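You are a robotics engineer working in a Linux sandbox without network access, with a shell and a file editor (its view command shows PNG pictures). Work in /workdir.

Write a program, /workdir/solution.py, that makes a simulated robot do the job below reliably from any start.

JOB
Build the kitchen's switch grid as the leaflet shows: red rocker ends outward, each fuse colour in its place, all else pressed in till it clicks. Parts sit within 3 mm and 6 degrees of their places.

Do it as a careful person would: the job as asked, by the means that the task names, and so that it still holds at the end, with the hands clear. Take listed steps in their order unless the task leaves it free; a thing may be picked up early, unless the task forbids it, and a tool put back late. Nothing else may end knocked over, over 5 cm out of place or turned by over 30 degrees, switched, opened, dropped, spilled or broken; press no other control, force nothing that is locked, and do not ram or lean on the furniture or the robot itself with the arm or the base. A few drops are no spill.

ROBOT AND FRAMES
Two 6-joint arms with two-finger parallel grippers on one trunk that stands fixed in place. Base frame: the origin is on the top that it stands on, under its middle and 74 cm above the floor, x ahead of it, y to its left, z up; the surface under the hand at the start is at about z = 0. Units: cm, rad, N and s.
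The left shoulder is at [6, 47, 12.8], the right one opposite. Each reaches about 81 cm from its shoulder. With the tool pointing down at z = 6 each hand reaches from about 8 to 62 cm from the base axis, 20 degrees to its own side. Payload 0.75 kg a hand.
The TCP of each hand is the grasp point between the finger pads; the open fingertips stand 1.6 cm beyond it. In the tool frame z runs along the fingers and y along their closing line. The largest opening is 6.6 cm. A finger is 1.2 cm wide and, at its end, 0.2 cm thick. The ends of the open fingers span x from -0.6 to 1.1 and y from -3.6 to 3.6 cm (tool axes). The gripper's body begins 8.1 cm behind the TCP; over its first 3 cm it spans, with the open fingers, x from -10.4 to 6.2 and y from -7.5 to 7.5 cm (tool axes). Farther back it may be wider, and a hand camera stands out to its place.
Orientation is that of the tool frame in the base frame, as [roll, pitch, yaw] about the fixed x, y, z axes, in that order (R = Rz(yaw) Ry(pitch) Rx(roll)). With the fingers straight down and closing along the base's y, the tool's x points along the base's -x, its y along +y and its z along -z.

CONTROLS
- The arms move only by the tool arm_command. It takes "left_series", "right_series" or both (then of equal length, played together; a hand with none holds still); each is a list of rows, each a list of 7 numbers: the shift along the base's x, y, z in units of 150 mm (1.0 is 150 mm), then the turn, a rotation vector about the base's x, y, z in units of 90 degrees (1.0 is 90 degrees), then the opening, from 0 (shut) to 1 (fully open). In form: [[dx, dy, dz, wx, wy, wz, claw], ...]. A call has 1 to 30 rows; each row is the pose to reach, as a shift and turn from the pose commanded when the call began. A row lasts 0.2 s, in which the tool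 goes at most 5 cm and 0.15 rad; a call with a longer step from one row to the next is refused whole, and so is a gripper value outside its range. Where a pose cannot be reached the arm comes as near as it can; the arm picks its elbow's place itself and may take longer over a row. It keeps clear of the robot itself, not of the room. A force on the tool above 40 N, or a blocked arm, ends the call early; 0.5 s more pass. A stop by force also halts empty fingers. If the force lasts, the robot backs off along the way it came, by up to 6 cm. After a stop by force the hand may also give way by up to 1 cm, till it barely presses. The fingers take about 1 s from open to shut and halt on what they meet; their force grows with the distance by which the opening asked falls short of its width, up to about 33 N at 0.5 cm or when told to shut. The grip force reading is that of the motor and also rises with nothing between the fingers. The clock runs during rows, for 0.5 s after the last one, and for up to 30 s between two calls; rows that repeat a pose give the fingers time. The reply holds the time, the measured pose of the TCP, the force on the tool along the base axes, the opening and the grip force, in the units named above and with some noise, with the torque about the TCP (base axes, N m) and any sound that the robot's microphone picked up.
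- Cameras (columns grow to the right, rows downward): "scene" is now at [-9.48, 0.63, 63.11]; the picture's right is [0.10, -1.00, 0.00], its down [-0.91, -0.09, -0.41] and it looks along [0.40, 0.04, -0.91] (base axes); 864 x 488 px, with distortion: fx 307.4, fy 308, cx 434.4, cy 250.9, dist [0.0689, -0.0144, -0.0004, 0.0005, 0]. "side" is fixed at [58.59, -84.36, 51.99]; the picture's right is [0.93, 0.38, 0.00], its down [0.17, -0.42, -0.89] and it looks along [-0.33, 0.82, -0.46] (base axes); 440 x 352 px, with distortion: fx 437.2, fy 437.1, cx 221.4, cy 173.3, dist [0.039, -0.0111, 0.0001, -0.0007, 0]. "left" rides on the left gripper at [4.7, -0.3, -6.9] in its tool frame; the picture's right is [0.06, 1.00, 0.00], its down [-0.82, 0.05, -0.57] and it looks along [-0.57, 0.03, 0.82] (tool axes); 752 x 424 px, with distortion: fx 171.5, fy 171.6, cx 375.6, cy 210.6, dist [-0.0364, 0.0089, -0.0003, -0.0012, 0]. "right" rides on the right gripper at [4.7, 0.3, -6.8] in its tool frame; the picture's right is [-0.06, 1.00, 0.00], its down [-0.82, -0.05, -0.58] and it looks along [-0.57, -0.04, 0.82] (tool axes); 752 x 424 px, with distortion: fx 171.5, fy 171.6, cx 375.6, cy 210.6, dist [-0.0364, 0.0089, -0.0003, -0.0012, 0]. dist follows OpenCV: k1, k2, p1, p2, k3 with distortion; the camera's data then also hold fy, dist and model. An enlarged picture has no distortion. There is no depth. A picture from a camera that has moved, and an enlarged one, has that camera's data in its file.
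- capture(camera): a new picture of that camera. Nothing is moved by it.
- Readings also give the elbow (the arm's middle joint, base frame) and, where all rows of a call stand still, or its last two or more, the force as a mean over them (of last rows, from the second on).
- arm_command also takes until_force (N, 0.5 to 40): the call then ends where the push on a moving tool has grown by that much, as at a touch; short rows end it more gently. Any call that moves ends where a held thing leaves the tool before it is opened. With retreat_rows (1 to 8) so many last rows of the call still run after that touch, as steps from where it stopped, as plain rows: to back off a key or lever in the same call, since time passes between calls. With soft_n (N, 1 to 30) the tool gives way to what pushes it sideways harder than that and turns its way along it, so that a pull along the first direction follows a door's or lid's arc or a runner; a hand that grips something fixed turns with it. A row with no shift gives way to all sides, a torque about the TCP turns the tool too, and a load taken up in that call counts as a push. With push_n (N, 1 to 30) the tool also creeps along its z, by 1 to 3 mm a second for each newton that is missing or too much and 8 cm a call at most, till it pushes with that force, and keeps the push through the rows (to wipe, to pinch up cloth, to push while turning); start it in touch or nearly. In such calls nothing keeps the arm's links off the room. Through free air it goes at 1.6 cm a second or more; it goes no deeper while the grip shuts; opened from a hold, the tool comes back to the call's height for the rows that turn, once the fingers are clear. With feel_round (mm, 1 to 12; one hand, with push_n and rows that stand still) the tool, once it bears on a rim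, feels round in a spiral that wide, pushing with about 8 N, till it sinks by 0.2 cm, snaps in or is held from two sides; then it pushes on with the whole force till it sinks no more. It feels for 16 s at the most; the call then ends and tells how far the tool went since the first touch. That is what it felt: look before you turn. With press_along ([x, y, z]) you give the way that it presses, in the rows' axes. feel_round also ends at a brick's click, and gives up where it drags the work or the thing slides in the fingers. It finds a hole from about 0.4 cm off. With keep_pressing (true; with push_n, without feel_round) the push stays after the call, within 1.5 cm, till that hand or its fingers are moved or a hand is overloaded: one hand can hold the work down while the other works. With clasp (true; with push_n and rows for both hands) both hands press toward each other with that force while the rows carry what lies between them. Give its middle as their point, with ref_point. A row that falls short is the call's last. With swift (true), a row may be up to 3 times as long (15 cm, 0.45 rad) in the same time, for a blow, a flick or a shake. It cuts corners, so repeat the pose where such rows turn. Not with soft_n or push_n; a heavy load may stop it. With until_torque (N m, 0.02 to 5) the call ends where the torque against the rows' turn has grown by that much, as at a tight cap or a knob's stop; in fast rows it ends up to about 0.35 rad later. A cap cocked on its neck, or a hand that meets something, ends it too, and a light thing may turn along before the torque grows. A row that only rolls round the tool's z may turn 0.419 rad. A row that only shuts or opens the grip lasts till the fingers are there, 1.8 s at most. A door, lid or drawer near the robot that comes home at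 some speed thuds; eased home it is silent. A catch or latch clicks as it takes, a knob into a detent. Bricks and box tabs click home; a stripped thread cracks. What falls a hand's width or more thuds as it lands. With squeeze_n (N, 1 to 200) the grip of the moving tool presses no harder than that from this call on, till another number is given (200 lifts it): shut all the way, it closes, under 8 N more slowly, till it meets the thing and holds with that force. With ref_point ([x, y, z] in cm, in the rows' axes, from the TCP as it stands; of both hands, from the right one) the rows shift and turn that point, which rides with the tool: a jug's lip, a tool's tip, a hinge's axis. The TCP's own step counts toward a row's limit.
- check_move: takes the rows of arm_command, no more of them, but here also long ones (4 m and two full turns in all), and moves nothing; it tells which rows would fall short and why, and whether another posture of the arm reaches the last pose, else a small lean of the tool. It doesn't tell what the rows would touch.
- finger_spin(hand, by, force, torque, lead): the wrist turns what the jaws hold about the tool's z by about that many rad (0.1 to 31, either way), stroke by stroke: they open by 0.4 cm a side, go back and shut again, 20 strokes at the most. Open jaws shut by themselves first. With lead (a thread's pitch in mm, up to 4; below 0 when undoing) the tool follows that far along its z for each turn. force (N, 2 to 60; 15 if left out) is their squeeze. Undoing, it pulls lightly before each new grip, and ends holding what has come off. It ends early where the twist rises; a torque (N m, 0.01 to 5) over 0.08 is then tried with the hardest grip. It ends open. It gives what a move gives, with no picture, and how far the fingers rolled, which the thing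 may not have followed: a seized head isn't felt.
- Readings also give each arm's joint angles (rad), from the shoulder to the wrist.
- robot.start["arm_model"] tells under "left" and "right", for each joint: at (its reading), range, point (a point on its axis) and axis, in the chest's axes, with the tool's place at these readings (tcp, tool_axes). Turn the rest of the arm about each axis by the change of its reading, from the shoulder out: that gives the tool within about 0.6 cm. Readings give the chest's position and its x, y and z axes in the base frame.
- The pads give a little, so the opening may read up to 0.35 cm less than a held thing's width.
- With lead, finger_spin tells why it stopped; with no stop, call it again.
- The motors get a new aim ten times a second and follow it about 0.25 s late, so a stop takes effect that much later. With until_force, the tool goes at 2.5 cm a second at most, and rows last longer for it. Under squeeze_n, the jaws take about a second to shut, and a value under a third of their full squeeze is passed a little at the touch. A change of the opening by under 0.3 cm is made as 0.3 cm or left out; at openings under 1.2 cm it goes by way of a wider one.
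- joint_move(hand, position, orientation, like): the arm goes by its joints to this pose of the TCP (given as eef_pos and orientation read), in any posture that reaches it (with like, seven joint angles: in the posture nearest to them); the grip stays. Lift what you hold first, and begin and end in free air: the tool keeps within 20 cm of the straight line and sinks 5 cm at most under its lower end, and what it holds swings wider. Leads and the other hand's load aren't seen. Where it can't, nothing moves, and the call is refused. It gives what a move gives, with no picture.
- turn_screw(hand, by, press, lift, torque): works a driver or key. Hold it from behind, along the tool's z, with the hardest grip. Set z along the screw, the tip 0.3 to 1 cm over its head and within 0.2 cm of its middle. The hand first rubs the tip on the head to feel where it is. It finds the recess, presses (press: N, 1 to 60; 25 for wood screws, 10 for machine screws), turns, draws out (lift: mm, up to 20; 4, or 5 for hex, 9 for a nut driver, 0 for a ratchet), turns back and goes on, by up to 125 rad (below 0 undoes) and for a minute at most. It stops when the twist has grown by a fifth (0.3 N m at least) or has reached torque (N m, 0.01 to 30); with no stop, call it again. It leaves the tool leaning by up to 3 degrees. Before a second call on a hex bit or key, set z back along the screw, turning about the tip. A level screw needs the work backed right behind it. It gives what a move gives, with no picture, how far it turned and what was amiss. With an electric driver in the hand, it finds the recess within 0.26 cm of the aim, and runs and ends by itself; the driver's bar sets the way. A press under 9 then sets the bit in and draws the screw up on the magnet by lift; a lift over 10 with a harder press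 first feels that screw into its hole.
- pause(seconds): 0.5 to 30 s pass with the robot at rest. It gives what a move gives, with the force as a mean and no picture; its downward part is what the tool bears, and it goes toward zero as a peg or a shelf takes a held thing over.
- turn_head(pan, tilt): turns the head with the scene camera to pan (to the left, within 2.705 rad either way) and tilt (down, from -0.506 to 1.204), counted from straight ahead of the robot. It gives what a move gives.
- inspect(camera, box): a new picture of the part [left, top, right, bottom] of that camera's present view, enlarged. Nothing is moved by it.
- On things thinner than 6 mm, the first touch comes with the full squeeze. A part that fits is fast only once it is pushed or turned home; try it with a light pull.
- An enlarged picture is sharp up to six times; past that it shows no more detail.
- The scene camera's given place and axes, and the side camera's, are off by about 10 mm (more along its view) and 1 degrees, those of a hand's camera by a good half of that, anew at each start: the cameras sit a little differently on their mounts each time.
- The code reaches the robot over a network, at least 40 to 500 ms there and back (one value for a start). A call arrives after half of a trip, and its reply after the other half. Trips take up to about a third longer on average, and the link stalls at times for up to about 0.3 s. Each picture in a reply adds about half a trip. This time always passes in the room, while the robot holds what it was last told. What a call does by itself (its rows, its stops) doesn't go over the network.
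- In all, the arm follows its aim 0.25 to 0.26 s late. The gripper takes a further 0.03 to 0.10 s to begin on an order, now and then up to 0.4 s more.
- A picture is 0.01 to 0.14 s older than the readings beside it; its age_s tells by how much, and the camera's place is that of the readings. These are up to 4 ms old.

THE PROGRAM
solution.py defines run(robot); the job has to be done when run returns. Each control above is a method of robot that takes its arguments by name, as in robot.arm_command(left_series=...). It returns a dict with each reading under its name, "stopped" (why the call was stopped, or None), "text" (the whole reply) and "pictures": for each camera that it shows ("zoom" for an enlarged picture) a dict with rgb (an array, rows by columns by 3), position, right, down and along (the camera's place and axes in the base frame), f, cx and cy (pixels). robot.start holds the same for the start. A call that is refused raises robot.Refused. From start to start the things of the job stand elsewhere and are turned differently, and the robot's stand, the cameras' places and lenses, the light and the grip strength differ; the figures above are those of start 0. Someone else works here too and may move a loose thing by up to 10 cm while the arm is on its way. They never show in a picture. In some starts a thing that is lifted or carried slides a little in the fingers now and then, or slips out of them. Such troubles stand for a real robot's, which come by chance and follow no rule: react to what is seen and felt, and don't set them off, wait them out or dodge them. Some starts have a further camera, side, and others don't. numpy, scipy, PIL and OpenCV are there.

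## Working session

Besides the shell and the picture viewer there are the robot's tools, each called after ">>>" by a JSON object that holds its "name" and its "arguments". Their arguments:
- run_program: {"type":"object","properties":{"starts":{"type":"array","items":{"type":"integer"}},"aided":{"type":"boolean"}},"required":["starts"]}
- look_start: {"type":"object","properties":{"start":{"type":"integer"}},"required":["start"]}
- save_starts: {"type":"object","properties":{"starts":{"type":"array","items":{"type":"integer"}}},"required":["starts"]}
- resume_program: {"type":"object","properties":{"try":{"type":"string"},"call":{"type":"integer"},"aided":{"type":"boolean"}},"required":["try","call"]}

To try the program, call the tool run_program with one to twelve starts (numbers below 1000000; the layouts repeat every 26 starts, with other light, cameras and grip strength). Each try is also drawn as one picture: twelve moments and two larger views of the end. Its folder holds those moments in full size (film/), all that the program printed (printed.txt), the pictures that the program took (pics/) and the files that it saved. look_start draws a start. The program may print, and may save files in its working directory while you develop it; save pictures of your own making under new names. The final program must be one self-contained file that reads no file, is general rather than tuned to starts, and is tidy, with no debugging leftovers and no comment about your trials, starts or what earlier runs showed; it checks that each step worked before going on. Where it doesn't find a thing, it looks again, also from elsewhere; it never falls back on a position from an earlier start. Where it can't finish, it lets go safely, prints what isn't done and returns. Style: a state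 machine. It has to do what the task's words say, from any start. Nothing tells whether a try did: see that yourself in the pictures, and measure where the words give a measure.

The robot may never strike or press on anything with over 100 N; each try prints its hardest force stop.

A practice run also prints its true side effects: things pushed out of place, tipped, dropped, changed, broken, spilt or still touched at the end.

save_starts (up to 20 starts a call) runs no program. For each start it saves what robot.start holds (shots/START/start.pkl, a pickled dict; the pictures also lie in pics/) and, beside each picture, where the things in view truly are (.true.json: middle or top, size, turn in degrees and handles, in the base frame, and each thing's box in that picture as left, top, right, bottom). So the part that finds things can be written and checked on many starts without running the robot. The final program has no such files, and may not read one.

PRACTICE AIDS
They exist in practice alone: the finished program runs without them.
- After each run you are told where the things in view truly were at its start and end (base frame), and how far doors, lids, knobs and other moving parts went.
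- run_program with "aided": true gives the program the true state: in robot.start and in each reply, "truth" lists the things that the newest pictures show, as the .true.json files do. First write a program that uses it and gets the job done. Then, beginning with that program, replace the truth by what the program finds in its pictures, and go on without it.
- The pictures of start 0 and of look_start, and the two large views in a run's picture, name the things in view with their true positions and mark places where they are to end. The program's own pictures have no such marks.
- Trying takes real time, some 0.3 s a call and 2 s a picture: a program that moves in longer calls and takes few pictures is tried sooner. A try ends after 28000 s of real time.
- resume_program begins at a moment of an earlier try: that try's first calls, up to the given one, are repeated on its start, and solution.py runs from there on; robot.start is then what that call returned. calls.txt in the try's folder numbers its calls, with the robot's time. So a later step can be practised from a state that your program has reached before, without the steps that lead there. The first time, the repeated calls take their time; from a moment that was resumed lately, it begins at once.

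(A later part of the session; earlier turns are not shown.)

```bash
cd /workdir; cat src/f_arm.py
```

```text
# ---------------------------------------------------------------- one arm with its camera

class Trouble(Exception):
    """A step did not work out."""


def camera_pose(picture):
    axes = np.array([picture['right'], picture['down'], picture['along']]).T
    return pose(picture['position'], Rotation.from_matrix(axes).as_matrix())


def enlarge(robot, camera, whole, direction, f):
    """An enlarged picture of about this focal length, centred on a direction in the camera's axes."""
    size = np.array(whole['rgb'].shape[1::-1])
    half = size / 2 * min(whole['f'] / f, 1)
    middle = np.clip(whole['f'] * direction[:2] / max(direction[2], 0.1) + (whole['cx'], whole['cy']), half, size - half)
    return robot.inspect(camera=camera, box=[int(v) for v in (*(middle - half), *(middle + half))])['pictures']['zoom']


class Calibration:
    """A Kalman filter from joint readings to the true pose of the finger tips.

    It holds the joints' offsets, their yield under the hand's weight, their play, and nudges of base and tip."""

    TIP = pose((0.35, 0, 1.6))
    SPREAD = np.array([[0.02, 0.015, 0.015, 0.04, 0.04, 0.04], [1e-4, 0.006, 0.006, 0.012, 0.012, 1e-4],
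                       [0.002, 0.002, 0.002, 0.004, 0.004, 0.004], [1.5, 1.5, 0.2, 0.003, 0.003, 0.003],
                       [0.25, 0.1, 0.15, 0.012, 0.012, 0.012]])
    NOISE = np.array([0.02, 0.02, 0.02, 0.0015, 0.0015, 0.0015])

    def __init__(self, chain):
        self.chain = chain
        self.values = np.zeros((5, 6))
        self.covariance = np.diag(self.SPREAD.ravel() ** 2)

    def offsets(self, q):
        return self.values[0] + self.values[1] * self.chain.levers(q) + self.values[2]

    def tip(self, q):
        return nudged(np.eye(4), self.values[3]) @ self.chain.tool(q + self.offsets(q)) @ nudged(self.TIP, self.values[4])

    def rough_angles(self, tips):
        tools = inv(nudged(np.eye(4), self.values[3])) @ tips @ inv(nudged(self.TIP, self.values[4]))
        return self.chain.angles(tools) - self.values[0]

    def angles(self, tip):
        q = self.rough_angles(tip)
        return q + self.values[0] - self.offsets(q)

    def travelled(self, angle):
        """What was learnt about the play fades as the joints turn."""
        kept = np.ones((5, 6))
        kept[2] = np.exp(-0.05 - angle / 0.6)
        self.values *= kept
        kept = kept.ravel()
        self.covariance = self.covariance * np.outer(kept, kept) + np.diag((1 - kept ** 2) * self.SPREAD.ravel() ** 2)
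        self.covariance[[18, 19], [18, 19]] += angle * 0.015 ** 2

    def slopes(self, q, point):
        tip = self.tip(q)
        J = self.chain.jacobian(q + self.offsets(q), point - self.values[3, :3])
        base, hand = (np.block([[R, np.cross(R.T, point - origin).T], [np.zeros((3, 3)), R]])
                      for R, origin in ((np.eye(3), self.values[3, :3]), (tip[:3, :3], tip[:3, 3])))
        return np.hstack([J, J * self.chain.levers(q), J, base, hand])

    def doubt(self, q, point):
        H = self.slopes(q, point)
        return H @ self.covariance @ H.T

    def learn(self, q, mount, seen, information):
        """Takes in where a picture shows the camera to be."""
        information = information - information @ np.linalg.solve(information + np.diag(self.NOISE ** -2), information)
        start = self.values.copy()
        for _ in range(2):
            H = self.slopes(q, seen[:3, 3])
            gain = self.covariance @ H.T @ np.linalg.solve(information @ H @ self.covariance @ H.T + np.eye(6), information)
            miss = offset(seen, self.tip(q) @ mount) + H @ (self.values - start).ravel()
            self.values = start + (gain @ miss).reshape(5, 6)
        self.covariance = self.covariance - gain @ H @ self.covariance
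        self.covariance = (self.covariance + self.covariance.T) / 2


class Arm:
    """Moves the finger tips to poses in the world, allowing for the sag, friction and softness of the joints."""

    SAG = np.array([0, -0.007, -0.002, 0, -0.002, 0])
    SAG_BY_LEVER = np.array([0, 0.007, 0.0045, 0.016, 0.026, 0])
    FRICTION = np.array([0.005, 0.0088, 0.0078, 0.0026, 0.002, 0.0045])
    STIFFNESS = np.array([6500, 18500, 19000, 5000, 4500, 900])    # N cm per rad
    FULL_OPENING = 6.68
    FAST, CALM, SLOW = (8.0, 0.28), (3.0, 0.09), (0.8, 0.04)       # cm and rad a row

    def __init__(self, robot, hand):
        self.robot, self.hand, self.side = robot, hand, 1 if hand == 'left' else -1
        self.chain = Chain(robot.start['arm_model'][hand], np.array(robot.start['chest position']))
        self.calibration = Calibration(self.chain)
        self.read(robot.start)
        self.whole = robot.start['pictures'][hand]
        self.lens = inv(self.chain.tool(self.q)) @ camera_pose(self.whole)
        self.mount = inv(Calibration.TIP) @ self.lens
        self.cast = colour_cast(self.whole['rgb'])
        self.claw, self.held, self.clicked = 1.0, None, False
        self.forget_aim()

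    @property
    def tip(self):
        return self.calibration.tip(self.q)

    def read(self, reply):
        R = Rotation.from_euler('xyz', reply[self.hand + '_orientation']).as_matrix()
        self.q = self.chain.angles(pose(reply[self.hand + '_eef_pos'], R))
        self.width, self.force = reply[self.hand + '_grip_width'], np.array(reply[self.hand + '_ft_force'])

    def sag(self, q):
        return self.SAG + self.SAG_BY_LEVER * self.chain.levers(q)

    def yielding(self, q, force):
        return self.chain.jacobian(q, apply(self.chain.tool(q), Calibration.TIP[:3, 3]))[:3].T @ force / self.STIFFNESS

    def forget_aim(self):
        """The commanded pose is not reported, so it is estimated: here anew, and after each free move better."""
        self.aim = self.q + self.sag(self.q) + self.yielding(self.q, -self.force)
        self.aim_variance = np.full(6, 0.02 ** 2)

    def observe_aim(self, before):
        step = self.q - before
        lag = self.aim - self.q - self.sag(self.q)
        moved = np.abs(step) > 0.004
        miss = lag - np.where(moved, self.FRICTION * np.sign(step), np.clip(lag, -1.2 * self.FRICTION, 1.2 * self.FRICTION))
        self.aim_variance += (0.002 * min(np.abs(step).max(), 1.5)) ** 2 + 1e-7
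        gain = np.where(moved | (miss != 0), self.aim_variance / (self.aim_variance + 0.003 ** 2), 0)
        self.aim = self.aim - gain * miss
        self.aim_variance *= 1 - gain

    def can_reach(self, tips, margin=0.0):
        """Which tip poses keep the joints off their limits, the elbow bent, the wrist out of line and the arm off the mast."""
        q = self.calibration.rough_angles(tips)
        inside = (q > self.chain.limits[:, 0] + 0.08 + margin) & (q < self.chain.limits[:, 1] - 0.08 - margin)
        wrist, mast = (point - self.chain.shoulder[:2] for point in (backed(tips, self.chain.hand + 1.6)[..., :2, 3], MAST.middle[:2]))
        nearest = wrist * np.clip(wrist @ mast / (wrist * wrist).sum(-1), 0, 1)[..., None]
        clear = np.linalg.norm(nearest - mast, axis=-1) > 12 + 20 * margin
        return inside.all(-1) & (q[..., 2] > 0.25 + 2 * margin) & (q[..., 4] > 0.35 + margin) & (np.abs(q[..., 5]) < 2.9 - margin) & clear

    def stretch(self, a, b, pace):
        """Tool poses, one a row, from one set of joint angles to another; on a short way the tool keeps to a straight line."""
        start, end = self.chain.tool(a), self.chain.tool(b)
        distance, angle = gap(start, end)
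        for count in itertools.count(max(1, int(distance / pace[0]), int(np.abs(b - a).max() / 0.3))):
            shares = np.arange(count + 1) / count
            shares = shares * shares * (3 - 2 * shares) if pace == self.FAST else shares
            if distance < 22 and angle < (0.1 if pace == self.FAST else 0.5):
                way = [nudged(start, share * offset(end, start)) for share in shares]
            else:
                way = [self.chain.tool(a + share * (b - a)) for share in shares]
            if (np.array([gap(u, v) for u, v in zip(way, way[1:])]) < 1.45 * np.array(pace)).all():
                return way[1:]

    def move(self, *steps, pace=CALM, force=None, touching=False, hold=0):
        """Goes through steps, each a pose of the tips or an opening in cm; force is the push meant at the poses."""
        rows, aim, q, before = [], self.aim, self.q, self.q
        for step in steps:
            if np.ndim(step):
                goal = self.calibration.angles(step)
                target = goal + self.sag(goal) + self.FRICTION * np.tanh((goal - q) / 0.003)
                target += 0 if force is None else self.yielding(goal, force)
                target = np.where((np.abs(goal - q) < 0.0015) & (np.abs(target - aim) < self.FRICTION), aim, target)
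                rows += [(T, self.claw) for T in self.stretch(aim, target, pace)]
                aim, q = target, goal
            else:
                self.claw = min(step / self.FULL_OPENING, 1.0)
                rows.append((self.chain.tool(aim), self.claw))
        rows += rows[-1:] * (hold + (pace == self.FAST))
        try:
            self.play(rows, pace == self.FAST)
        finally:
            self.calibration.travelled(np.abs(self.q - before).max())
        if force is None and not touching:
            self.observe_aim(before)

    def correct(self, goal):
        """Goes to a pose again after friction has left the tips off it."""
        self.aim_variance += 0.004 ** 2
        self.move(goal)

    def settle(self, goal, tolerance):
        self.move(goal)
        for _ in range(2):
            if gap(self.tip, goal)[0] > tolerance:
                self.correct(goal)

    def command(self, series, **options):
        reply = self.robot.arm_command(**{self.hand + '_series': series}, **options)
        self.read(reply)
        self.clicked |= any(sound in str(reply.get('heard')) for sound in ('snap', 'click'))
        if options.get('feel_round') or any(word in reply['text'] for word in ('heard', 'short', 'stopped')): print('   TEXT', ' | '.join(l for l in reply['text'].split('\n') if not l.startswith(('left', 'right', 'chest', 'head', 'time')))[:300])  # dev
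        return reply['stopped']

    def play(self, rows, swift):
        while rows:
            start = self.chain.tool(self.aim)
            steps = [offset(T, start) for T, _ in rows[:30]]
            count = next((k for k, step in enumerate(steps) if np.linalg.norm(step[3:]) > 3.05), len(steps))
            count = next((k for k in range(1, count) if np.linalg.norm(steps[k][3:] - steps[k - 1][3:]) > 1), count)
            stopped = self.command([[*(step[:3] / 15).tolist(), *(step[3:] / (np.pi / 2)).tolist(), float(claw)]
                                    for step, (_, claw) in zip(steps[:count], rows)], swift=swift)
            self.aim, rows = self.chain.angles(rows[count - 1][0]), rows[count:]
            if stopped:
                self.forget_aim()
                raise Trouble(f'the {self.hand} arm was stopped: {stopped}')

    def feel_round(self, reach_mm, push):
        """Rubs what is held round on a rim till it sinks in."""
        self.command([[0, 0, 0, 0, 0, 0, float(self.claw)]] * 2, feel_round=reach_mm, push_n=push, press_along=[0, 0, -1])
        self.forget_aim()

    def look(self, point=(0, 0, 3), zoom=2.0):
        """A view from the hand's camera, centred on a point in the tip frame."""
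        picture = enlarge(self.robot, self.hand, self.whole, apply(inv(self.mount), point), zoom * self.whole['f'])
        self.q = self.chain.angles(camera_pose(picture) @ inv(self.lens))
        if self.cast is None:
            self.cast = colour_cast(picture['rgb'])
        view = View(picture, self.tip @ self.mount, np.ones(3) if self.cast is None else self.cast)
        view.q = self.q
        return view

    def in_view(self):
        """The fingers and what they hold, as (shape, pose) pairs."""
        held = [] if self.held is None else [(self.held.shape, self.tip @ self.held.T)]
        return [(fingers_shape(round(self.width, 2)), self.tip), *held]

    def find_fingers(self, views):
        """Measures how the camera sits on the hand, from the outline of the open fingers near their ends."""
        shape, spread = Shape(fingers_shape(round(self.width, 2)).solids, 0.06), (3, 3, 3, 0.01, 0.01, 0.012)
        shape.edges = [column[shape.edges[0][:, 2] > -3.6] for column in shape.edges]
        shifts = itertools.product(np.linspace(-1.6, 1.6, 4), np.linspace(-1.8, 1.8, 5), np.linspace(-2, 2, 5))
        starts, found = [pose(shift) for shift in shifts], []
        for view in views:
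            view.T = self.mount
        for view in views:
            T = max((Fit(view, [(shape, T)], T, (), (20, 12, 6, 3), spread, 200) for T in starts), key=lambda fit: fit.support).T
            found.append([Fit(other, [(shape, T)], T, (), (3, 2, 2), spread) for other in views])
            if np.mean([fit.support for fit in found[-1]]) > 0.55:
                break
        fits = max(found, key=lambda fits: sum(fit.support for fit in fits))
        step = np.median([offset(fit.T, np.eye(4)) for fit in fits], axis=0)
        print('fingers', self.hand, step.round(3), [round(float(np.mean([f.support for f in fs])), 2) for fs in found], np.ptp([f.T[:3, 3] for f in fits], axis=0).round(2))  # dev
        if np.mean([fit.support for fit in fits]) < 0.35:
            raise Trouble(f'the {self.hand} camera does not show its fingers')
        self.mount = inv(nudged(np.eye(4), step)) @ self.mount
```

```bash
cd /workdir; cat src/g_world.py
```

```text
# ---------------------------------------------------------------- what is known about the table

class Relief:
    """The height of everything over the table, on a fine grid."""

    STEP, CORNER, SIZE = 0.125, np.array([-20.0, -80.0]), (800, 1280)

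    def __init__(self, placed, under=0):
        self.heights = np.zeros(self.SIZE, np.float32)
        solids = [apply(T, solid.corners) for shape, T in placed for solid in shape.solids]
        for corners in sorted(solids, key=lambda c: c[:, 2].max()):
            cells = ((corners[:, :2] - self.CORNER) / self.STEP * 16).astype(np.int32)[:, ::-1].copy()
            cv2.fillConvexPoly(self.heights, cv2.convexHull(cells), float(corners[:, 2].max()), shift=4)
        self.heights = np.maximum(self.heights, under)
        self.grown = {0: self.heights}

    def at(self, points, margin=0):
        """The greatest height within a margin of the points, or for a negative margin the least."""
        if margin not in self.grown:
            width = 2 * int(round(abs(margin) / self.STEP)) + 1
            kernel = cv2.getStructuringElement(cv2.MORPH_ELLIPSE if width < 16 else cv2.MORPH_RECT, (width, width))
            self.grown[margin] = (cv2.dilate if margin > 0 else cv2.erode)(self.heights, kernel)
        cells = np.clip(((points[..., :2] - self.CORNER) / self.STEP + 0.5).astype(int), 0, np.array(self.SIZE) - 1)
        return self.grown[margin][cells[..., 0], cells[..., 1]]


def resting_grommet(view, point, others, relief):
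    """A grommet's outline hardly shows its lean, so each way in which it could rest there is tried."""
    flat = relief.at(point, 1.6) == relief.at(point, -1.6)
    leans = np.radians((48, 62, 90) if flat else (20, 42, 62, 80, 100, 130, 160))
    stances = [np.eye(3), rot(EX * np.pi), *(rot(EZ * k * np.pi / 7) @ rot(EY * angle) for angle in leans for k in range(14))]
    sightings = []
    for k, R in enumerate(stances):
        T = rested(Thing('grommet', pose(point - R @ SHAPES['grommet'].middle, R)), view.T[:3, 3], relief)
        give = 0.003 if k < 2 else 0.04 if flat else 0.1
        sightings.append(Sighting(view, 'grommet', T, others, 0.5, (0.6, 0.6, 0.01 if flat else 0.08, give, give, 0.15)))
    return max(sightings, key=lambda s: s.cover.gain + 0.03 * s.fit.support * s.fit.count + 0.15 * (lean(s.T) < 0.05))


def alike(thing, T):
    """Of the poses in which a thing looks the same, the one that is turned most like T."""
    if thing.kind == 'grommet' and 0.15 < lean(thing.T) < 3.0:
        T = pose(R=np.array([np.cross(side := unit(np.cross(EZ, thing.T[:3, 2])), thing.T[:3, 2]), side, thing.T[:3, 2]]).T)
    ways = {'switch': 1, 'grommet': 180}.get(thing.kind, 2)
    return max((thing.T @ turn(EZ, 2 * np.pi * k / ways) for k in range(ways)), key=lambda U: (U[:3, :3] * T[:3, :3]).sum())


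class World:
    """The things on the table, in the frame of the levelled scene camera."""

    # Height, middle of the search, and the turns that look different from afar.
    LARGE = {'housing': (0, (30, 0), (0, 90)), 'switch board': (0, (32, 27), (-106, -73)),
             'fuse board': (0, (32, -25), (-106, -73)), 'frame': (2.9, (36, 27), (0, 90)), 'plate': (2.7, (36, -25), (0, 90))}
    TILES = list(itertools.product((17.0, 41.0), (-34.0, 0.0, 34.0)))

    def __init__(self, robot, arms):
        self.robot, self.whole = robot, robot.start['pictures']['scene']
        self.cast = colour_cast(self.whole['rgb'])
        self.large, self.loose, self.steps = {}, [], leaflet()
        self.camera = self.barred = self.backdrop = None
        self.stands, self.misses, self.fumbles = [], [], []
        self.robot_parts = [(ARM_BASE, pose((*arm.chain.shoulder[:2], 0))) for arm in arms] + [(MAST, np.eye(4))]

    @property
    def housing(self):
        return self.large['housing']

    def seats(self, filled):
        return [seat for step in self.steps for seat in step if seat.filled == filled]

    def open_seats(self):
        """The empty seats of the first step that is not finished."""
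        return next(filter(None, ([seat for seat in step if not seat.filled] for step in self.steps)), [])

    def seated(self):
        return [Thing(seat.kind, self.housing.T @ seat.poses[0]) for seat in self.seats(True)]

    def landmarks(self):
        return [*self.large.values(), *self.seated()]

    def remove(self, thing):
        self.loose = [other for other in self.loose if other is not thing]
        self.large = {kind: other for kind, other in self.large.items() if other is not thing}

    def add(self, thing):
        if thing.kind in self.LARGE:
            self.large[thing.kind] = thing
        else:
            self.loose.append(thing)

    def candidates(self):
        """The parts that may go in next; if there is none, one that may have been taken for another kind."""
        kinds = [seat.kind for seat in self.open_seats()]
        parts = [part for part in [*self.loose, *self.large.values()] if part.kind in kinds]
        if not parts:
            parts = [part for part in self.loose if part.kind in kin_of(kinds[0]) and not part.sure][-1:]
            for part in parts:
                part.kind = kinds[0]
        return sorted(parts, key=lambda part: lean(part.T) + 2 * self.missed(part))

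    def missed(self, part):
        """How often a close look has not found a part at this one's place."""
        return sum(np.linalg.norm(middle - part.middle) < 1.5 for middle in self.misses)

    def shunned(self, tip):
        """A cost for gripping about where a grip has failed."""
        return sum(1 + 3 * (gap(tip, T)[1] < 0.2) for T in self.fumbles if np.linalg.norm(tip[:3, 3] - T[:3, 3]) < 1.5)

    def relief(self, without=None):
        things = [thing for thing in [*self.landmarks(), *self.loose] if thing is not without]
        return Relief(things + self.stands + self.robot_parts, self.backdrop)

    def scene_view(self, point=None, f=1150):
        direction = EZ if point is None else apply(inv(self.camera), point)
        picture = enlarge(self.robot, 'scene', self.whole, direction, f)
        if self.camera is None:
            self.camera = camera_pose(picture)
        return View(picture, self.camera, self.cast)

    def find_large(self, view, kind, others=()):
        """The best fit of a large thing near its usual place, turned the way that its key or windows show."""
        height, middle, turns = self.LARGE[kind]
        shape, fits = SHAPES[kind], []
        for guess in find_level_thing(view, [(shape, np.eye(4))], height, np.radians(np.arange(*turns, 4)), np.array(middle), 17)[:2]:
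            for quarter in range(1 if 'board' in kind else 4):
                T = guess @ turn(EZ, quarter * np.pi / 2)
                spread = (2, 2, 0.3 if self.large else 2, 0.02, 0.02, 0.1)
                fit = Fit(view, [(shape, T)], T, others, (12, 8, 5, 3, 2, 2), spread, 600)
                cover = Cover(view, Thing(kind, fit.T), others, 110)
                fits.append((fit.support + 0.3 * (cover.share(GOLD) + cover.share(HOLE)), fit))
        return max(fits, key=lambda entry: entry[0])[1]

    def level_camera(self, sightings):
        """Corrects the scene camera so that the large things, given as (thing, fit) pairs, lie level at their heights."""
        pivot = pose((30, 0, 0))
        information, pull = np.diag([1e6, 1e6, 0.3, 3e3, 3e3, 1e6]), np.zeros(6)
        for thing, fit in sightings:
            flat = level(*fit.T[:2, 3], self.LARGE[thing.kind][0], heading(fit.T))
            weight = np.linalg.inv(np.linalg.inv(fit.information + np.eye(6) * 1e-3)[2:5, 2:5] + np.diag([0.04, 0.003, 0.003]) ** 2)
            H = np.block([[np.eye(3), np.cross(np.eye(3), fit.T[:3, 3] - pivot[:3, 3]).T], [np.zeros((3, 3)), np.eye(3)]])[2:5]
            information, pull = information + H.T @ weight @ H, pull + H.T @ weight @ offset(flat, fit.T)[2:5]
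        correction = nudged(pivot, np.linalg.solve(information, pull)) @ inv(pivot)
        self.camera = correction @ self.camera
        for thing, fit in sightings:
            thing.T = correction @ fit.T

    def lay_flat(self, view, thing):
        T = level(*thing.T[:2, 3], self.LARGE[thing.kind][0], heading(thing.T))
        others = [other for other in self.landmarks() if other is not thing]
        fit = Fit(view, [(thing.shape, T)], T, others, (6, 4, 2, 2), (1, 1, 0.002, 1e-4, 1e-4, 0.1))
        thing.T = fit.T
        return fit.support

    def map_table(self):
        """Finds the boards, housing, frame and plate, and levels the scene camera by them."""
        self.camera, self.large = None, {}
        view = self.scene_view(f=640)
        for kind in self.LARGE:
            view.T = self.camera
            fit = self.find_large(view, kind, self.landmarks())
            if fit.support < 0.15:
                raise Trouble(f'the {kind} is not to be seen')
            self.large[kind] = Thing(kind, fit.T)
            if kind == 'housing':
                self.level_camera([(self.housing, fit)])
        groups = [('switch board', 'frame'), ('housing',), ('fuse board', 'plate')]
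        views = [self.scene_view(self.large[group[0]].middle + (2, 0, 0), 1250) for group in groups]
        pairs = [(view, self.large[kind]) for view, group in zip(views, groups) for kind in group]
        for reaches in ((10, 6, 3, 2), (3, 2)):
            sightings = []
            for view, thing in pairs:
                view.T = self.camera
                others = [other for other in self.landmarks() if other is not thing]
                sightings.append((thing, Fit(view, [thing], thing.T, others, reaches, (1, 1, 1, 0.02, 0.02, 0.05))))
            self.level_camera(sightings)
        for view, thing in pairs:
            view.T = self.camera
            support = self.lay_flat(view, thing)
            print(thing.kind, thing.T[:3, 3].round(2), np.degrees(heading(thing.T)).round(1), round(support, 2))  # dev
        self.stands = [(STAND, raised(self.large[kind].T, -self.LARGE[kind][0])) for kind in ('frame', 'plate')]

    def follow(self, thing):
        """Finds a large thing again, with all that is in it, near where it was; only the housing is sure to be level."""
        standing_level = thing is self.housing
        own = [(part.shape, inv(thing.T) @ part.T) for part in [thing, *(self.seated() if standing_level else [])]]
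        others = [other for other in (self.large.values() if standing_level else self.landmarks()) if other is not thing]
        spread = (2, 2, 0.002, 1e-4, 1e-4, 0.1) if standing_level else (2, 2, 2, 0.15, 0.15, 0.1)
        view = self.scene_view(thing.middle, 1000)

        def fitted(T):
            return Fit(view, [(shape, T @ U) for shape, U in own], T, others, (14, 9, 5, 3, 2, 2), spread, 600)

        def rating(fit):
            cover = Cover(view, Thing(thing.kind, fit.T), others, 110)
            return fit.support + 0.2 * (cover.share(GOLD) + cover.share(HOLE))

        fit = fitted(thing.T)
        if fit.support < 0.38:
            yaws = heading(thing.T) + np.radians(np.arange(-45, 46, 5))
            guesses = [T for height in ((0,) if standing_level else (2.0, 6.0))
                       for T in find_level_thing(view, own, height, yaws, thing.T[:2, 3], 13)[:3]]
            fit = max([fit, *map(fitted, guesses)], key=lambda f: f.support)
            if fit.support < 0.38 and not standing_level:
                leans = [np.r_[0, 0, 0, angle * rot(EZ * k * np.pi / 4) @ EX] for angle in (0.3, 0.6) for k in range(8)]
                fit = max([fit, *(fitted(nudged(T, step)) for T in guesses[::3] for step in leans)], key=lambda f: f.support)
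            fit = max([fit, *(fitted(fit.T @ turn(EZ, k * np.pi / 2)) for k in (1, 2, 3))], key=rating)
        print('  follow', thing.kind, offset(fit.T, thing.T).round(2), round(fit.support, 2))  # dev
        dev_picture(view, [(shape, fit.T @ U) for shape, U in own], others, 'follow')  # dev
        distance, angle = gap(fit.T, thing.T)
        if fit.support > 0.25 and (standing_level or distance + 7 * angle > 0.4):
            thing.T = fit.T
        return fit.support > 0.25

    def map_surroundings(self):
        """Bars what is not table top, and takes what is barred behind the boards as rising steeply."""
        view = self.scene_view(f=400)
        cells = np.stack(np.meshgrid(*(np.arange(n // 4) for n in Relief.SIZE), [0], indexing='ij'), -1)[:, :, 0]
        points = cells * 4 * Relief.STEP + (*Relief.CORNER, 0)
        pixels = view.pixels(points)
        tones = view.tones(view.colours(pixels))
        table = (cv2.blur(np.maximum(likeness(tones, MAT), likeness(tones, WOOD)), (3, 3)) > 0.4) & view.shows(pixels)
        table |= cv2.dilate(cv2.remap(view.painted(self.landmarks()), pixels.astype(np.float32), None, cv2.INTER_NEAREST), None) != MAT
        count, labels = cv2.connectedComponents(table.astype(np.uint8))
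        table = labels == 1 + np.bincount(labels.ravel(), minlength=count)[1:].argmax()
        barred = cv2.morphologyEx((~table).astype(np.uint8), cv2.MORPH_OPEN, cv2.getStructuringElement(cv2.MORPH_ELLIPSE, (17, 17)))
        depth = cv2.distanceTransform(barred, cv2.DIST_L2, 3) * 4 * Relief.STEP
        behind = barred * (points[..., 0] > 40) * (points[..., 1] > -24) * np.clip(2 * depth, 9, 30)
        self.barred, self.backdrop = (np.kron(grid, np.ones((4, 4))).astype(np.float32) for grid in (barred, behind))

    def parts_in(self, view, middle, half, hand=(), thorough=False):
        """Sightings of wanted parts within a rectangle of the table, each set down on what is under it."""
        families = [family for family, (kind, _) in FAMILIES.items() if self.wanted(kin_of(kind))]
        eye, others = view.T[:3, 3], [*self.landmarks(), *hand]
        relief, barred = Relief(self.landmarks()), Relief(self.robot_parts, self.barred)

        def on_table(points):
            return barred.at(points + (points - eye) * points[..., 2:] / (eye[2] - points[..., 2:]), 0.5) == 0

        axes = [np.arange(m - h, m + h, 0.33) for m, h in zip(middle, half)]
        points = np.stack(np.meshgrid(*axes, [0.0]), -1).reshape(-1, 3)
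        points[:, 2] = relief.at(points) + 1.3
        sightings = [s for s in find_parts(view, families, points[on_table(points)], others, relief, thorough=thorough)
                     if on_table(s.middle)]
        grommets = [resting_grommet(view, s.middle, others, relief) for s in distinct([s for s in sightings if s.kind == 'grommet'])]
        sightings = distinct(grommets + [s for s in sightings if s.kind != 'grommet'])
        for sighting in sightings:
            sighting.T = rested(sighting, eye, relief)
            sighting.T = alike(sighting, sighting.T)
        return sightings

    def wanted(self, kinds):
        return sum(seat.kind in kinds for seat in self.seats(False))

    def adopt(self, kept, sightings):
        """Makes the loose parts those kept and the best of the sightings, as many of each kin as are wanted."""
        fresh = [s for s in distinct(sightings) if self.missed(s) < 3 and all(np.linalg.norm(s.middle - part.middle) > 1.2 for part in kept)]
        parts = kept + sorted(fresh, key=lambda s: self.missed(s) + 2 * s.cover.spill - s.quality - s.fit.support)
        self.loose = [part for kinds in KINS for part in [part for part in parts if part.kind in kinds][:self.wanted(kinds)]]
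        for s in self.loose:  # dev
            print('  %-10s' % s.kind, s.middle.round(1), 'tilt %3d' % np.degrees(lean(s.T)), 'q%.2f sup%.2f' % (s.quality, s.fit.support) if s in fresh else 'kept')  # dev

    def survey(self):
        """Finds anew the loose parts that are still wanted."""
        sightings = [s for middle in self.TILES for s in self.parts_in(self.scene_view((*middle, 1), 1350), middle, (13, 18))]
        self.adopt([part for part in self.loose if part.sure], sightings)

    def examine(self, view, part, hand):
        """Corrects a part's pose, and its kind, from a close view; tells whether it is there."""
        others = [*hand, *(thing for thing in [*self.landmarks(), *self.loose] if thing is not part)]
        if part.kind in self.LARGE:
            fit = Fit(view, [part], part.T, others, (16, 10, 6, 3, 2, 2), (0.5, 0.5, 0.3, 0.03, 0.03, 0.05))
            print('    examine', part.kind, 'sup%.2f' % fit.support, (offset(fit.T, part.T) * (10, 10, 10, 57, 57, 57)).round(1))  # dev
            dev_picture(view, [(part.shape, fit.T)], others, 'examine')  # dev
            if fit.support > 0.25:
                part.T = fit.T
            return fit.support > 0.25
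        relief = Relief(self.landmarks())
        points = part.middle + np.array(list(itertools.product(*[np.arange(-2.5, 2.6, 0.33)] * 2, [0])))
        known = best_sighting(view, part.kind, [part.T], [], others, relief)
        best = max([known, *find_parts(view, [family_of(part.kind)], points, others, relief, 1, 4, True)], key=lambda s: s.score)
        best = known if known.score > 0.95 * best.score else best
        best = resting_grommet(view, best.middle, others, relief) if part.kind == 'grommet' else best
        best = identified(view, best, others, part)
        resting = rested(best, view.T[:3, 3], relief)
        print('    examine', best.kind, 'q%.2f sup%.2f spill%.2f tilt %d' % (best.quality, best.fit.support, best.cover.spill, np.degrees(lean(best.T))), best.spread is ON_TABLE, 'rest %.2f' % gap(resting, best.T)[0], (offset(alike(best, part.T), part.T) * (10, 10, 10, 57, 57, 57)).round(1))  # dev
        dev_picture(view, [best], others, 'examine')  # dev
        if best.plausible:
            best.T = resting if gap(resting, best.T)[0] < 0.4 else best.T
            part.kind, part.T, part.sure = best.kind, alike(best, part.T), best.sure
        return best.plausible

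    def orient(self, arm, view):
        """Improves an arm's calibration from the landmarks in its camera's view."""
        view.T = arm.calibration.tip(view.q) @ arm.mount
        doubt = arm.calibration.doubt(view.q, view.T[:3, 3]) + np.diag([0.05, 0.05, 0.05, 0.002, 0.002, 0.002]) ** 2
        blur = view.f * (np.trace(doubt[3:, 3:]) ** 0.5 + np.trace(doubt[:3, :3]) ** 0.5 / view.T[2, 3])
        reach, told = int(np.clip(blur, 6, 24)), view.T
        chance, best = np.random.default_rng(0), None
        for attempt in range(16 if blur > 24 else 3):
            view.T = nudged(told, chance.multivariate_normal(np.zeros(6), doubt) * (attempt > 0))
            others = [*self.loose, *((shape, view.T @ inv(arm.tip @ arm.mount) @ T) for shape, T in arm.in_view())]
            fit = Fit(view, self.landmarks(), view.T, others, (reach, reach * 2 // 3, reach // 3 + 2, 3, 2, 2), np.linalg.inv(9 * doubt), 500)
            if best is None or fit.support > best[0].support:
                best = fit, view.T @ inv(fit.T) @ view.T
            if fit.support > 0.4:
                break
        fit, seen = best
        good = fit.support > 0.25 and fit.count > 80
        print('    orient', arm.hand, 'blur %d tries %d sup %.2f n %d' % (blur, attempt, fit.support, fit.count), (offset(seen, told) * (10, 10, 10, 1e3, 1e3, 1e3)).round(1))  # dev
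        if good:
            arm.calibration.learn(view.q, arm.mount, seen, fit.information)
        view.T = arm.calibration.tip(view.q) @ arm.mount
        return good


def distinct(sightings):
    """The good sightings, without those that lie where a better one does."""
    kept = []
    for sighting in sorted(sightings, key=lambda s: -s.score):
        room = [(sighting.shape.radius + other.shape.radius) * 0.4
                - np.linalg.norm(np.cross(sighting.middle - other.middle, unit(other.middle - other.eye))) for other in kept]
        if sighting.plausible and max(room, default=-1) < 0:
            kept.append(sighting)
    return kept
```

```bash
cd /workdir; cat src/h_plan.py
```

```text
# ---------------------------------------------------------------- planning

DOWN = np.diag([-1.0, 1.0, -1.0])
HOVER = 2.8     # how far behind a grip the hand stops to look
EASY = 3.0      # for a plan that costs less, no better one is sought


def pointing_down(x, y, z, yaw=0.0, slant=0.0):
    return pose((x, y, z), rot(EZ * yaw) @ rot(EY * slant) @ DOWN)


class Grip:
    """The pose of the finger tips in a part's frame; seats tells whether the part can be put in like this."""

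    def __init__(self, T, width, room, cost, seats, rough=False):
        self.T, self.width, self.opening = T, width, round(min(width + room, 6.6), 2)
        self.cost, self.seats, self.rough = cost, seats, rough


def fan(middle, line, width, room, widest, cost=0.0, depths=()):
    """Grips about one closing line: the y axis turned by a rotation vector. Without depths the tips stay over the middle, and the grips can seat the part."""
    grips = []
    for slant, flip in itertools.product(np.radians(np.arange(-widest, widest + 1, 7)), (0, np.pi)):
        R = rot(line) @ rot(EY * slant) @ DOWN @ rot(EZ * flip)
        if not depths:
            grips.append(Grip(pose(middle + R[:, 2] * (0.3, 0.3, 0) + EZ * 0.5 * abs(np.sin(slant)), R),
                              width, room, cost + 2.5 * slant ** 2 + abs(slant), True))
        grips += [Grip(pose(middle + depth * R[:, 2], R), width, room, cost + 2 * (depths[0] - depth), False) for depth in depths]
    return grips


@functools.lru_cache(maxsize=None)
def grips_for(kind):
    along, across, upright = 0 * EZ, EZ * np.pi / 2, EX * np.pi / 2
    if kind in ('switch', 'holder'):
        bezel, height = (3.4, 3.8) if kind == 'switch' else (2.55, 3.58)
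        return (fan((0, 0, 0.5), along, bezel, min(1.3, 4.4 - bezel), 35) + fan((0, 0, 0.12), along, 4.6, 1.3, 140, 0, (0.75, 0.4))
                + fan((0, 0, 0.75), along, bezel, 1.2, 63, 0.6, (0.25,)) + fan((0, 0, 0.12), across, 2.5, 1.3, 140, 0.5, (0.75,))
                + fan((0, 0, height / 2 - 2.4), upright, height, 1.3, 182, 0.5, (0.6, 0.2)))
    if kind in FUSES:
        return (fan((0, 0, 0.17), along, 2.0, 1.2, 35) + fan((0, 0, 0.17), across, 1.4, 1.1, 21, 0.4)
                + fan((0, 0, 0.45), along, 2.0, 1.2, 140, 0, (0.45, 0.3, 0.15)) + fan((0, 0, 0.45), across, 1.4, 1.2, 140, 0.3, (0.55, 0.3))
                + fan((0, 0, -0.9), upright, 3.6, 1.2, 182, 0.8, (0.35,)))
    if kind == 'grommet':
        lines = np.outer(np.arange(8) * np.pi / 8, EZ)
        return ([grip for line in lines for grip in fan((0, 0, 0.3), line, 2.6, 1.2, 14) + fan((0, 0, 0.45), line, 2.6, 1.2, 182, 0, (0.5, 0.25, 0.05))]
                + fan((0, 0, 0.15), upright, 1.5, 1.3, 182, 0.5, (0.5,)))
    if kind == 'frame':
        places = [((x, 0), along, 2.1) for x in COLUMNS]
        places += [((x, y), across, 3.3) for x in COLUMNS[1:3] for y in (-4.0, -2.2, 2.2, 4.0)]
        return [grip for place, line, width in places for grip in fan((*place, -0.72), line, width, 1.3, 28, 0.15 * np.hypot(*place))]
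    places = [((x, 2.3), across, 3.36) for x in COLUMNS[1:3]] + [((x, 2.3), across, 2.08) for x in (-6.36, 6.36)]
    places += [((x, 6.13), along, 2.54) for x in COLUMNS]
    return [grip for place, line, width in places for grip in fan((*place, -0.4), line, width, 1.2, 28, 0.15 * np.hypot(*place))]


def pinches(part):
    """Rough grips from about above, good only for taking a part out of a tight place."""
    corners, grips = apply(part.T, part.shape.corners), []
    lines = [np.arctan2(axis[1], axis[0]) for axis in part.T[:3, :3].T if abs(axis[2]) < 0.6]
    for line, askew, slant, roll, flip, depth in itertools.product(
            lines, (-0.25, 0, 0.25), (-0.6, -0.3, 0, 0.3, 0.6), (-0.25, 0, 0.25), (0, np.pi), (0.45, 0.1, -0.25)):
        R = rot(EZ * (line + askew - np.pi / 2)) @ rot(EY * slant) @ rot(EX * roll) @ DOWN @ rot(EZ * flip)
        span = (corners - part.middle) @ R[:, 1]
        T = pose(part.middle + R @ (0, (span.max() + span.min()) / 2, depth), R)
        cost = 3 * (abs(askew) + abs(roll) + 0.45 - depth) + abs(slant)
        grips.append(Grip(inv(part.T) @ T, round(np.ptp(span), 1), 0.8, cost, False, rough=True))
    return grips


@functools.lru_cache(maxsize=None)
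def finger_points(opening):
    points = []
    for side, back in itertools.product((-1, 1), (0, 0.35, 0.7, 1.2, 1.8, 2.6, 3.8, 5.2, 6.6)):
        xs = np.linspace(-0.5 - 0.372 * back, 0.5 + 0.19 * back + 0.5 * (back > 6), 3)
        points += [(x, side * (opening / 2 + y), -back) for x in xs for y in (0.107 * back, min(0.17 + 0.473 * back, 2.9))]
    return np.array(points)


# Points on the gripper's rail, its two cameras and the wrist, in the tip frame.
BODY = np.array([(x, y, -back) for x, backs, width in (
    (2.5, (9.2, 12.5), 7.7), (-2.5, (9.2, 12.5), 7.7), (4.9, (8.5,), 1), (6.0, (9.8,), 1), (-4.2, (9.8,), 2.4), (-7.3, (11.5,), 2.4),
    (-10.7, (10.6,), 2.4), (-11.6, (14.5,), 2.4), (4, (15, 18, 22), 3.5), (-4, (18, 22), 3.5))
    for back in backs for y in np.linspace(-width, width, 2 + int(width / 1.6))])
BARE = Relief([])


def headroom(relief, tips, points, margin):
    """For each tip pose: the least height of some points of the hand over what lies within a margin of them."""
    placed = points @ np.swapaxes(tips[..., :3, :3], -1, -2) + tips[..., None, :3, 3]
    return (placed[..., 2] - relief.at(placed, margin)).min(-1)


def awkwardness(arm, relief, tips, opening, lift, daring=0.0):
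    """A cost for each tip pose: infinite where the hand cannot be there or that much higher."""
    cost = np.full(len(tips), np.inf)
    k = np.flatnonzero(arm.can_reach(tips) & arm.can_reach(raised(tips, lift)) & (tips[:, 2, 2] < -0.42))
    k = k[headroom(relief, tips[k], BODY, 1.5 - daring) > 0.9 - daring]
    k = k[headroom(relief, tips[k], finger_points(opening), 0.125 - daring / 4) > 0.02 - daring / 4]
    good = tips[k]
    cost[k] = (0.8 * (headroom(relief, good, finger_points(opening), 0.5) < 0)
               + 0.6 * np.clip(2.5 - headroom(relief, good, BODY, 2.0), 0, 2)
               + 0.4 * ~arm.can_reach(raised(good, lift), 0.08) + 0.3 * ~arm.can_reach(raised(good, lift), 0.2)
               + 0.03 * arm.calibration.rough_angles(good)[:, 5] ** 2 + 0.5 * (1 + good[:, 2, 2]) + np.abs(good[:, 2, 1]))
    return cost


class Plan:
    """An arm takes a part with a grip, and brings it to a seat or else sets it down; goal is the part's pose there."""

    def __init__(self, cost, arm, part, grip, goal, seat=None):
        self.cost, self.arm, self.part, self.grip, self.goal, self.seat = cost, arm, part, grip, goal, seat


def cheapest(plans):
    return min(filter(None, plans), key=lambda plan: plan.cost, default=None)


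class Planner:
    """Finds the easiest way to get a part into a seat, or nearer to that; daring narrows the margins."""

    def __init__(self, world, arms, part, daring=0.0):
        self.world, self.arms, self.part, self.daring = world, arms, part, daring
        self.relief = world.relief(part)
        self.seatings = sorted((way for arm in arms for way in self.ways_in(arm, grips_for(part.kind))), key=lambda plan: plan.cost)

    def costs(self, arm, grips, T, picking):
        """The cost of each grip on the part at this pose, as it is taken there or let go."""
        cost = np.zeros(len(grips))
        for opening in {grip.opening for grip in grips}:
            k = [k for k, grip in enumerate(grips) if grip.opening == opening]
            tips = T @ np.array([grips[j].T for j in k])
            cost[k] = awkwardness(arm, self.relief, tips, opening if picking else grips[k[0]].width + 0.5, 4.0, self.daring)
            if picking:
                hovers = backed(tips, HOVER)
                clear = (arm.can_reach(hovers, -0.03) & (headroom(self.relief, hovers, BODY, 1.0) > 0.5)
                         & (headroom(self.relief, hovers, finger_points(opening), 0.5 - self.daring / 2) > 0.3)
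                         & (headroom(self.relief, backed(tips, HOVER / 2), finger_points(opening), 0) > 0))
                cost[k] += np.where(clear, 0, np.inf)
        return cost

    def pickings(self, grips, hovering):
        """The cost of each pair of arm and grip that can take the part where it is."""
        costs = {(arm, grip): cost + self.world.shunned(self.part.T @ grip.T) for arm in self.arms
                 for grip, cost in zip(grips, self.costs(arm, grips, self.part.T, True)) if cost < np.inf}
        for arm, grip in costs if hovering else ():
            costs[arm, grip] += 0 if arm is hovering and hovers_at(arm, self.part.T @ grip.T) else 1
        return costs

    def ways_in(self, arm, grips):
        grips, ways = [grip for grip in grips if grip.seats], []
        for seat in self.world.seats(False):
            short = seat.depth + 0.3 if seat.kind == 'plate' else 0.05
            for T in self.world.housing.T @ seat.poses if seat.kind == self.part.kind else ():
                costs = zip(grips, self.costs(arm, grips, raised(T, short), False))
                ways += [Plan(cost + grip.cost, arm, self.part, grip, T, seat) for grip, cost in costs if cost < np.inf]
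        return ways

    def direct(self, pickings, seatings):
        due = self.world.open_seats()
        return cheapest(Plan(way.cost + pickings[way.arm, way.grip], way.arm, self.part, way.grip, way.goal, way.seat)
                        for way in seatings if (way.arm, way.grip) in pickings and way.seat in due)

    def spots(self):
        """Level, roomy places on the table, with a cost for each."""
        points = np.array(list(itertools.product(np.arange(11, 46, 2.0), np.arange(-42, 43, 2.0), [0.0])))
        points[:, 2] = self.relief.at(points)
        room = 2.8 if family_of(self.part.kind) == 'module' else 2.0
        flat = (self.relief.at(points, room) - self.relief.at(points, -room) < 0.05) & (points[:, 2] < BOARD_TOP + 0.05)
        flat &= (self.relief.at(points, room + 1.0) < points[:, 2] + 1.3) & (Relief([], self.world.barred).at(points, 4) == 0)
        points = points[flat]
        crowded = sum(self.relief.at(points, room + more) > points[:, 2] + 1.3 for more in (3, 6))
        return points, 0.4 * crowded + 0.01 * np.linalg.norm(points - self.part.middle, axis=1)

    def stance(self, R):
        """The part's pose on a level top at the origin."""
        return pose((0, 0, -(self.part.shape.corners @ R[2]).min()), R)

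    def strain(self, R, grips):
        """A cost for each grip on the part in a stance: infinite where the hand would meet the table."""
        tips = self.stance(R) @ np.array([grip.T for grip in grips]).reshape(-1, 4, 4)
        fingers = [headroom(BARE, tip, finger_points(grip.opening), 0) for tip, grip in zip(tips, grips)]
        clear = (np.abs(tips[:, 2, 1]) < 0.4) & (headroom(BARE, tips, BODY, 0) > 0.95 - self.daring) & (np.array(fingers) > 0.05)
        return np.where(clear, 0.5 * (1 + tips[:, 2, 2]) + 2 * np.abs(tips[:, 2, 1]), np.inf)

    def setting_down(self, pickings, turns, penalty):
        """The easiest way to put the part elsewhere in one of some stances, such that the work can go on from there."""
        options = sorted(((grip.cost + grip.seats + cost + strain, k, arm, grip) for k, R in enumerate(turns)
                          for ((arm, grip), cost), strain in zip(pickings.items(), self.strain(R, [grip for _, grip in pickings]))
                          if strain < np.inf), key=lambda option: option[0])
        places, best = functools.lru_cache(lambda k: self.places(turns[k])), None
        for cost, k, arm, grip in options[:24]:
            if best is None or penalty + cost + places(k)[1].min(initial=np.inf) < best.cost:
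                goals, later = places(k)
                total = penalty + cost + later + awkwardness(arm, self.relief, goals @ grip.T, grip.opening, 5.0, self.daring)
                if total.min(initial=np.inf) < (np.inf if best is None else best.cost):
                    best = Plan(total.min(), arm, self.part, grip, goals[total.argmin()])
        return best

    def places(self, R):
        """Poses of the part in a stance on the table, and the cost of going on from each."""
        points, spot_cost = self.spots()
        goals = poses(points[:, None], spin(2, np.arange(18) * np.pi / 9)).reshape(-1, 4, 4) @ self.stance(R)
        later = [cost + awkwardness(arm, self.relief, goals @ grip.T, grip.opening, 5.0, self.daring) for cost, arm, grip in self.sequels(R)]
        cost = np.repeat(spot_cost, 18) + np.min(later, 0, initial=np.inf)
        return goals[cost < np.inf], cost[cost < np.inf]

    def sequels(self, R):
        """A few ways to take the part from a stance and seat it or turn it further up, as (cost, arm, grip)."""
        if R[2, 2] > 0.99:
            costs = {(way.arm, way.grip): way.cost for way in self.seatings[::-1]}
            return sorted(((cost, *pair) for pair, cost in costs.items()), key=lambda way: way[0])[:6]
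        grips = grips_for(self.part.kind)
        costs = self.strain(R, grips) + np.min([self.strain(S, grips) for S in self.righted(R)[:2]], 0) + [grip.cost for grip in grips]
        return [(costs[k], arm, grips[k]) for k in np.argsort(costs)[:2] for arm in self.arms]

    def righted(self, R):
        """The stances that come next on the way to standing upright."""
        spins = (0, 8, *range(1, 8), *range(9, 16)) if self.part.kind == 'grommet' else (0, 8)
        return [np.eye(3)] if R[2, 2] > -0.15 else [rot(EY * np.pi / 2) @ rot(EZ * k * np.pi / 8) for k in spins]

    def detour(self, pickings):
        """Stands the part up, or else lays it on its side, or else only takes it out into the open."""
        T = self.part.T
        return (self.setting_down(pickings, [np.eye(3)], 2) or self.setting_down(pickings, self.righted(T), 5)
                or self.setting_down(pickings, [toppled(self.part.kind, T)], 7))

    def best(self, hovering=None):
        """hovering is the arm that is over the part already, if one is."""
        pickings = self.pickings(grips_for(self.part.kind), hovering)
        plan = self.direct(pickings, self.seatings)
        if self.part.kind in World.LARGE or (plan and plan.cost < EASY):
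            return plan
        return (cheapest([plan, self.detour(pickings)])
                or self.setting_down(self.pickings(pinches(self.part), hovering), [toppled(self.part.kind, self.part.T)], 8))

    def onward(self, arm, grip):
        """The way on for the part, which the arm holds like this."""
        pickings = {(arm, grip): 0.0}
        plan = self.direct(pickings, self.ways_in(arm, [grip]))
        return plan if plan or self.part.kind in World.LARGE else self.detour(pickings)


def hovers_at(arm, goal):
    distance, angle = gap(arm.tip, backed(goal, HOVER))
    return distance < 1.6 and angle < 0.3


def easiest(arms, relief, point, distance, yaws, opening):
    """An arm and a pose of its tips that points at a point from this distance and from about above."""
    turns = np.array([rot(EZ * yaw) @ rot(EY * slant) @ DOWN for yaw in yaws for slant in (0, -0.2, 0.2, -0.4, 0.4, -0.6, 0.6)])
    tips = backed(poses(point, turns), distance)
    costs = np.array([awkwardness(arm, relief, raised(tips, 0.9), opening, 2.0, 0.5) + 2 * np.abs(tips[:, 2, 0]) for arm in arms])
    if costs.min() == np.inf:
        return None, None
    row, column = np.unravel_index(costs.argmin(), costs.shape)
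    return arms[row], tips[column]


def hand_points(arm):
    """Points on the hand and on what it holds."""
    held = [] if arm.held is None else [apply(arm.held.T, arm.held.shape.edges[0][::5])]
    return np.vstack([finger_points(round(arm.width, 1))[::2], BODY, *held])


def beside(arm, relief, T):
    """A pose of the tips to one side of this one, from which the camera sees past a large thing in the hand."""
    shifts = [(*(T[:2, :2] @ rot(EZ * angle)[:2, 1] * 11), 0.6) for angle in (0, np.pi, 0.6, -0.6, np.pi + 0.6, np.pi - 0.6)]
    tips = poses(T[:3, 3] + shifts, T[:3, :3])
    return tips[np.argmax(2 * (headroom(relief, tips, hand_points(arm), 2.5) > 1) + 2 * arm.can_reach(tips) + arm.can_reach(tips, 0.1))]


def climb(arm, T, height):
    """Tip poses that lead up from a pose to a height: straight up, and aside only where the joints demand it."""
    if height < T[2, 3] + 0.3:
        return []
    steps = np.array([raised(T, rise) for rise in np.linspace(0.3, height - T[2, 3], 30)])
    straight = list(steps[np.logical_and.accumulate(arm.can_reach(steps, -0.04))][-1:])
    if straight and straight[0][2, 3] > height - 0.01:
        return straight
    outward = unit((T[:3, 3] - arm.chain.shoulder) * (1, 1, 0))
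    options = poses(steps[-1, :3, 3] + np.outer(sorted(np.arange(-12, 12.1, 0.5), key=abs), outward), T[:3, :3])
    return straight + list(options[arm.can_reach(options, -0.03)][:1])


def way_to(arm, relief, goal):
    """Tip poses that lead from where the arm is to the goal, high enough over everything."""
    start, points = arm.tip, hand_points(arm)
    for margin, detour, height in itertools.product((1.5, 0.5), ([], [pointing_down(27, 22 * arm.side, 22)]), range(4, 23, 2)):
        up, down = [start, *climb(arm, start, height)], [goal, *climb(arm, goal, height)]
        q = arm.calibration.rough_angles(np.array([up[-1], *detour, down[-1]]))
        tips = np.array([arm.calibration.tip(angles) for a, b in zip(q, q[1:]) for angles in np.linspace(a, b, 30)])
        if headroom(relief, tips, points, margin).min() > 1.7:
            return [*up[1:], *detour, *down[::-1]]
    return [*climb(arm, start, 16), *climb(arm, goal, 16)[::-1], goal]
```

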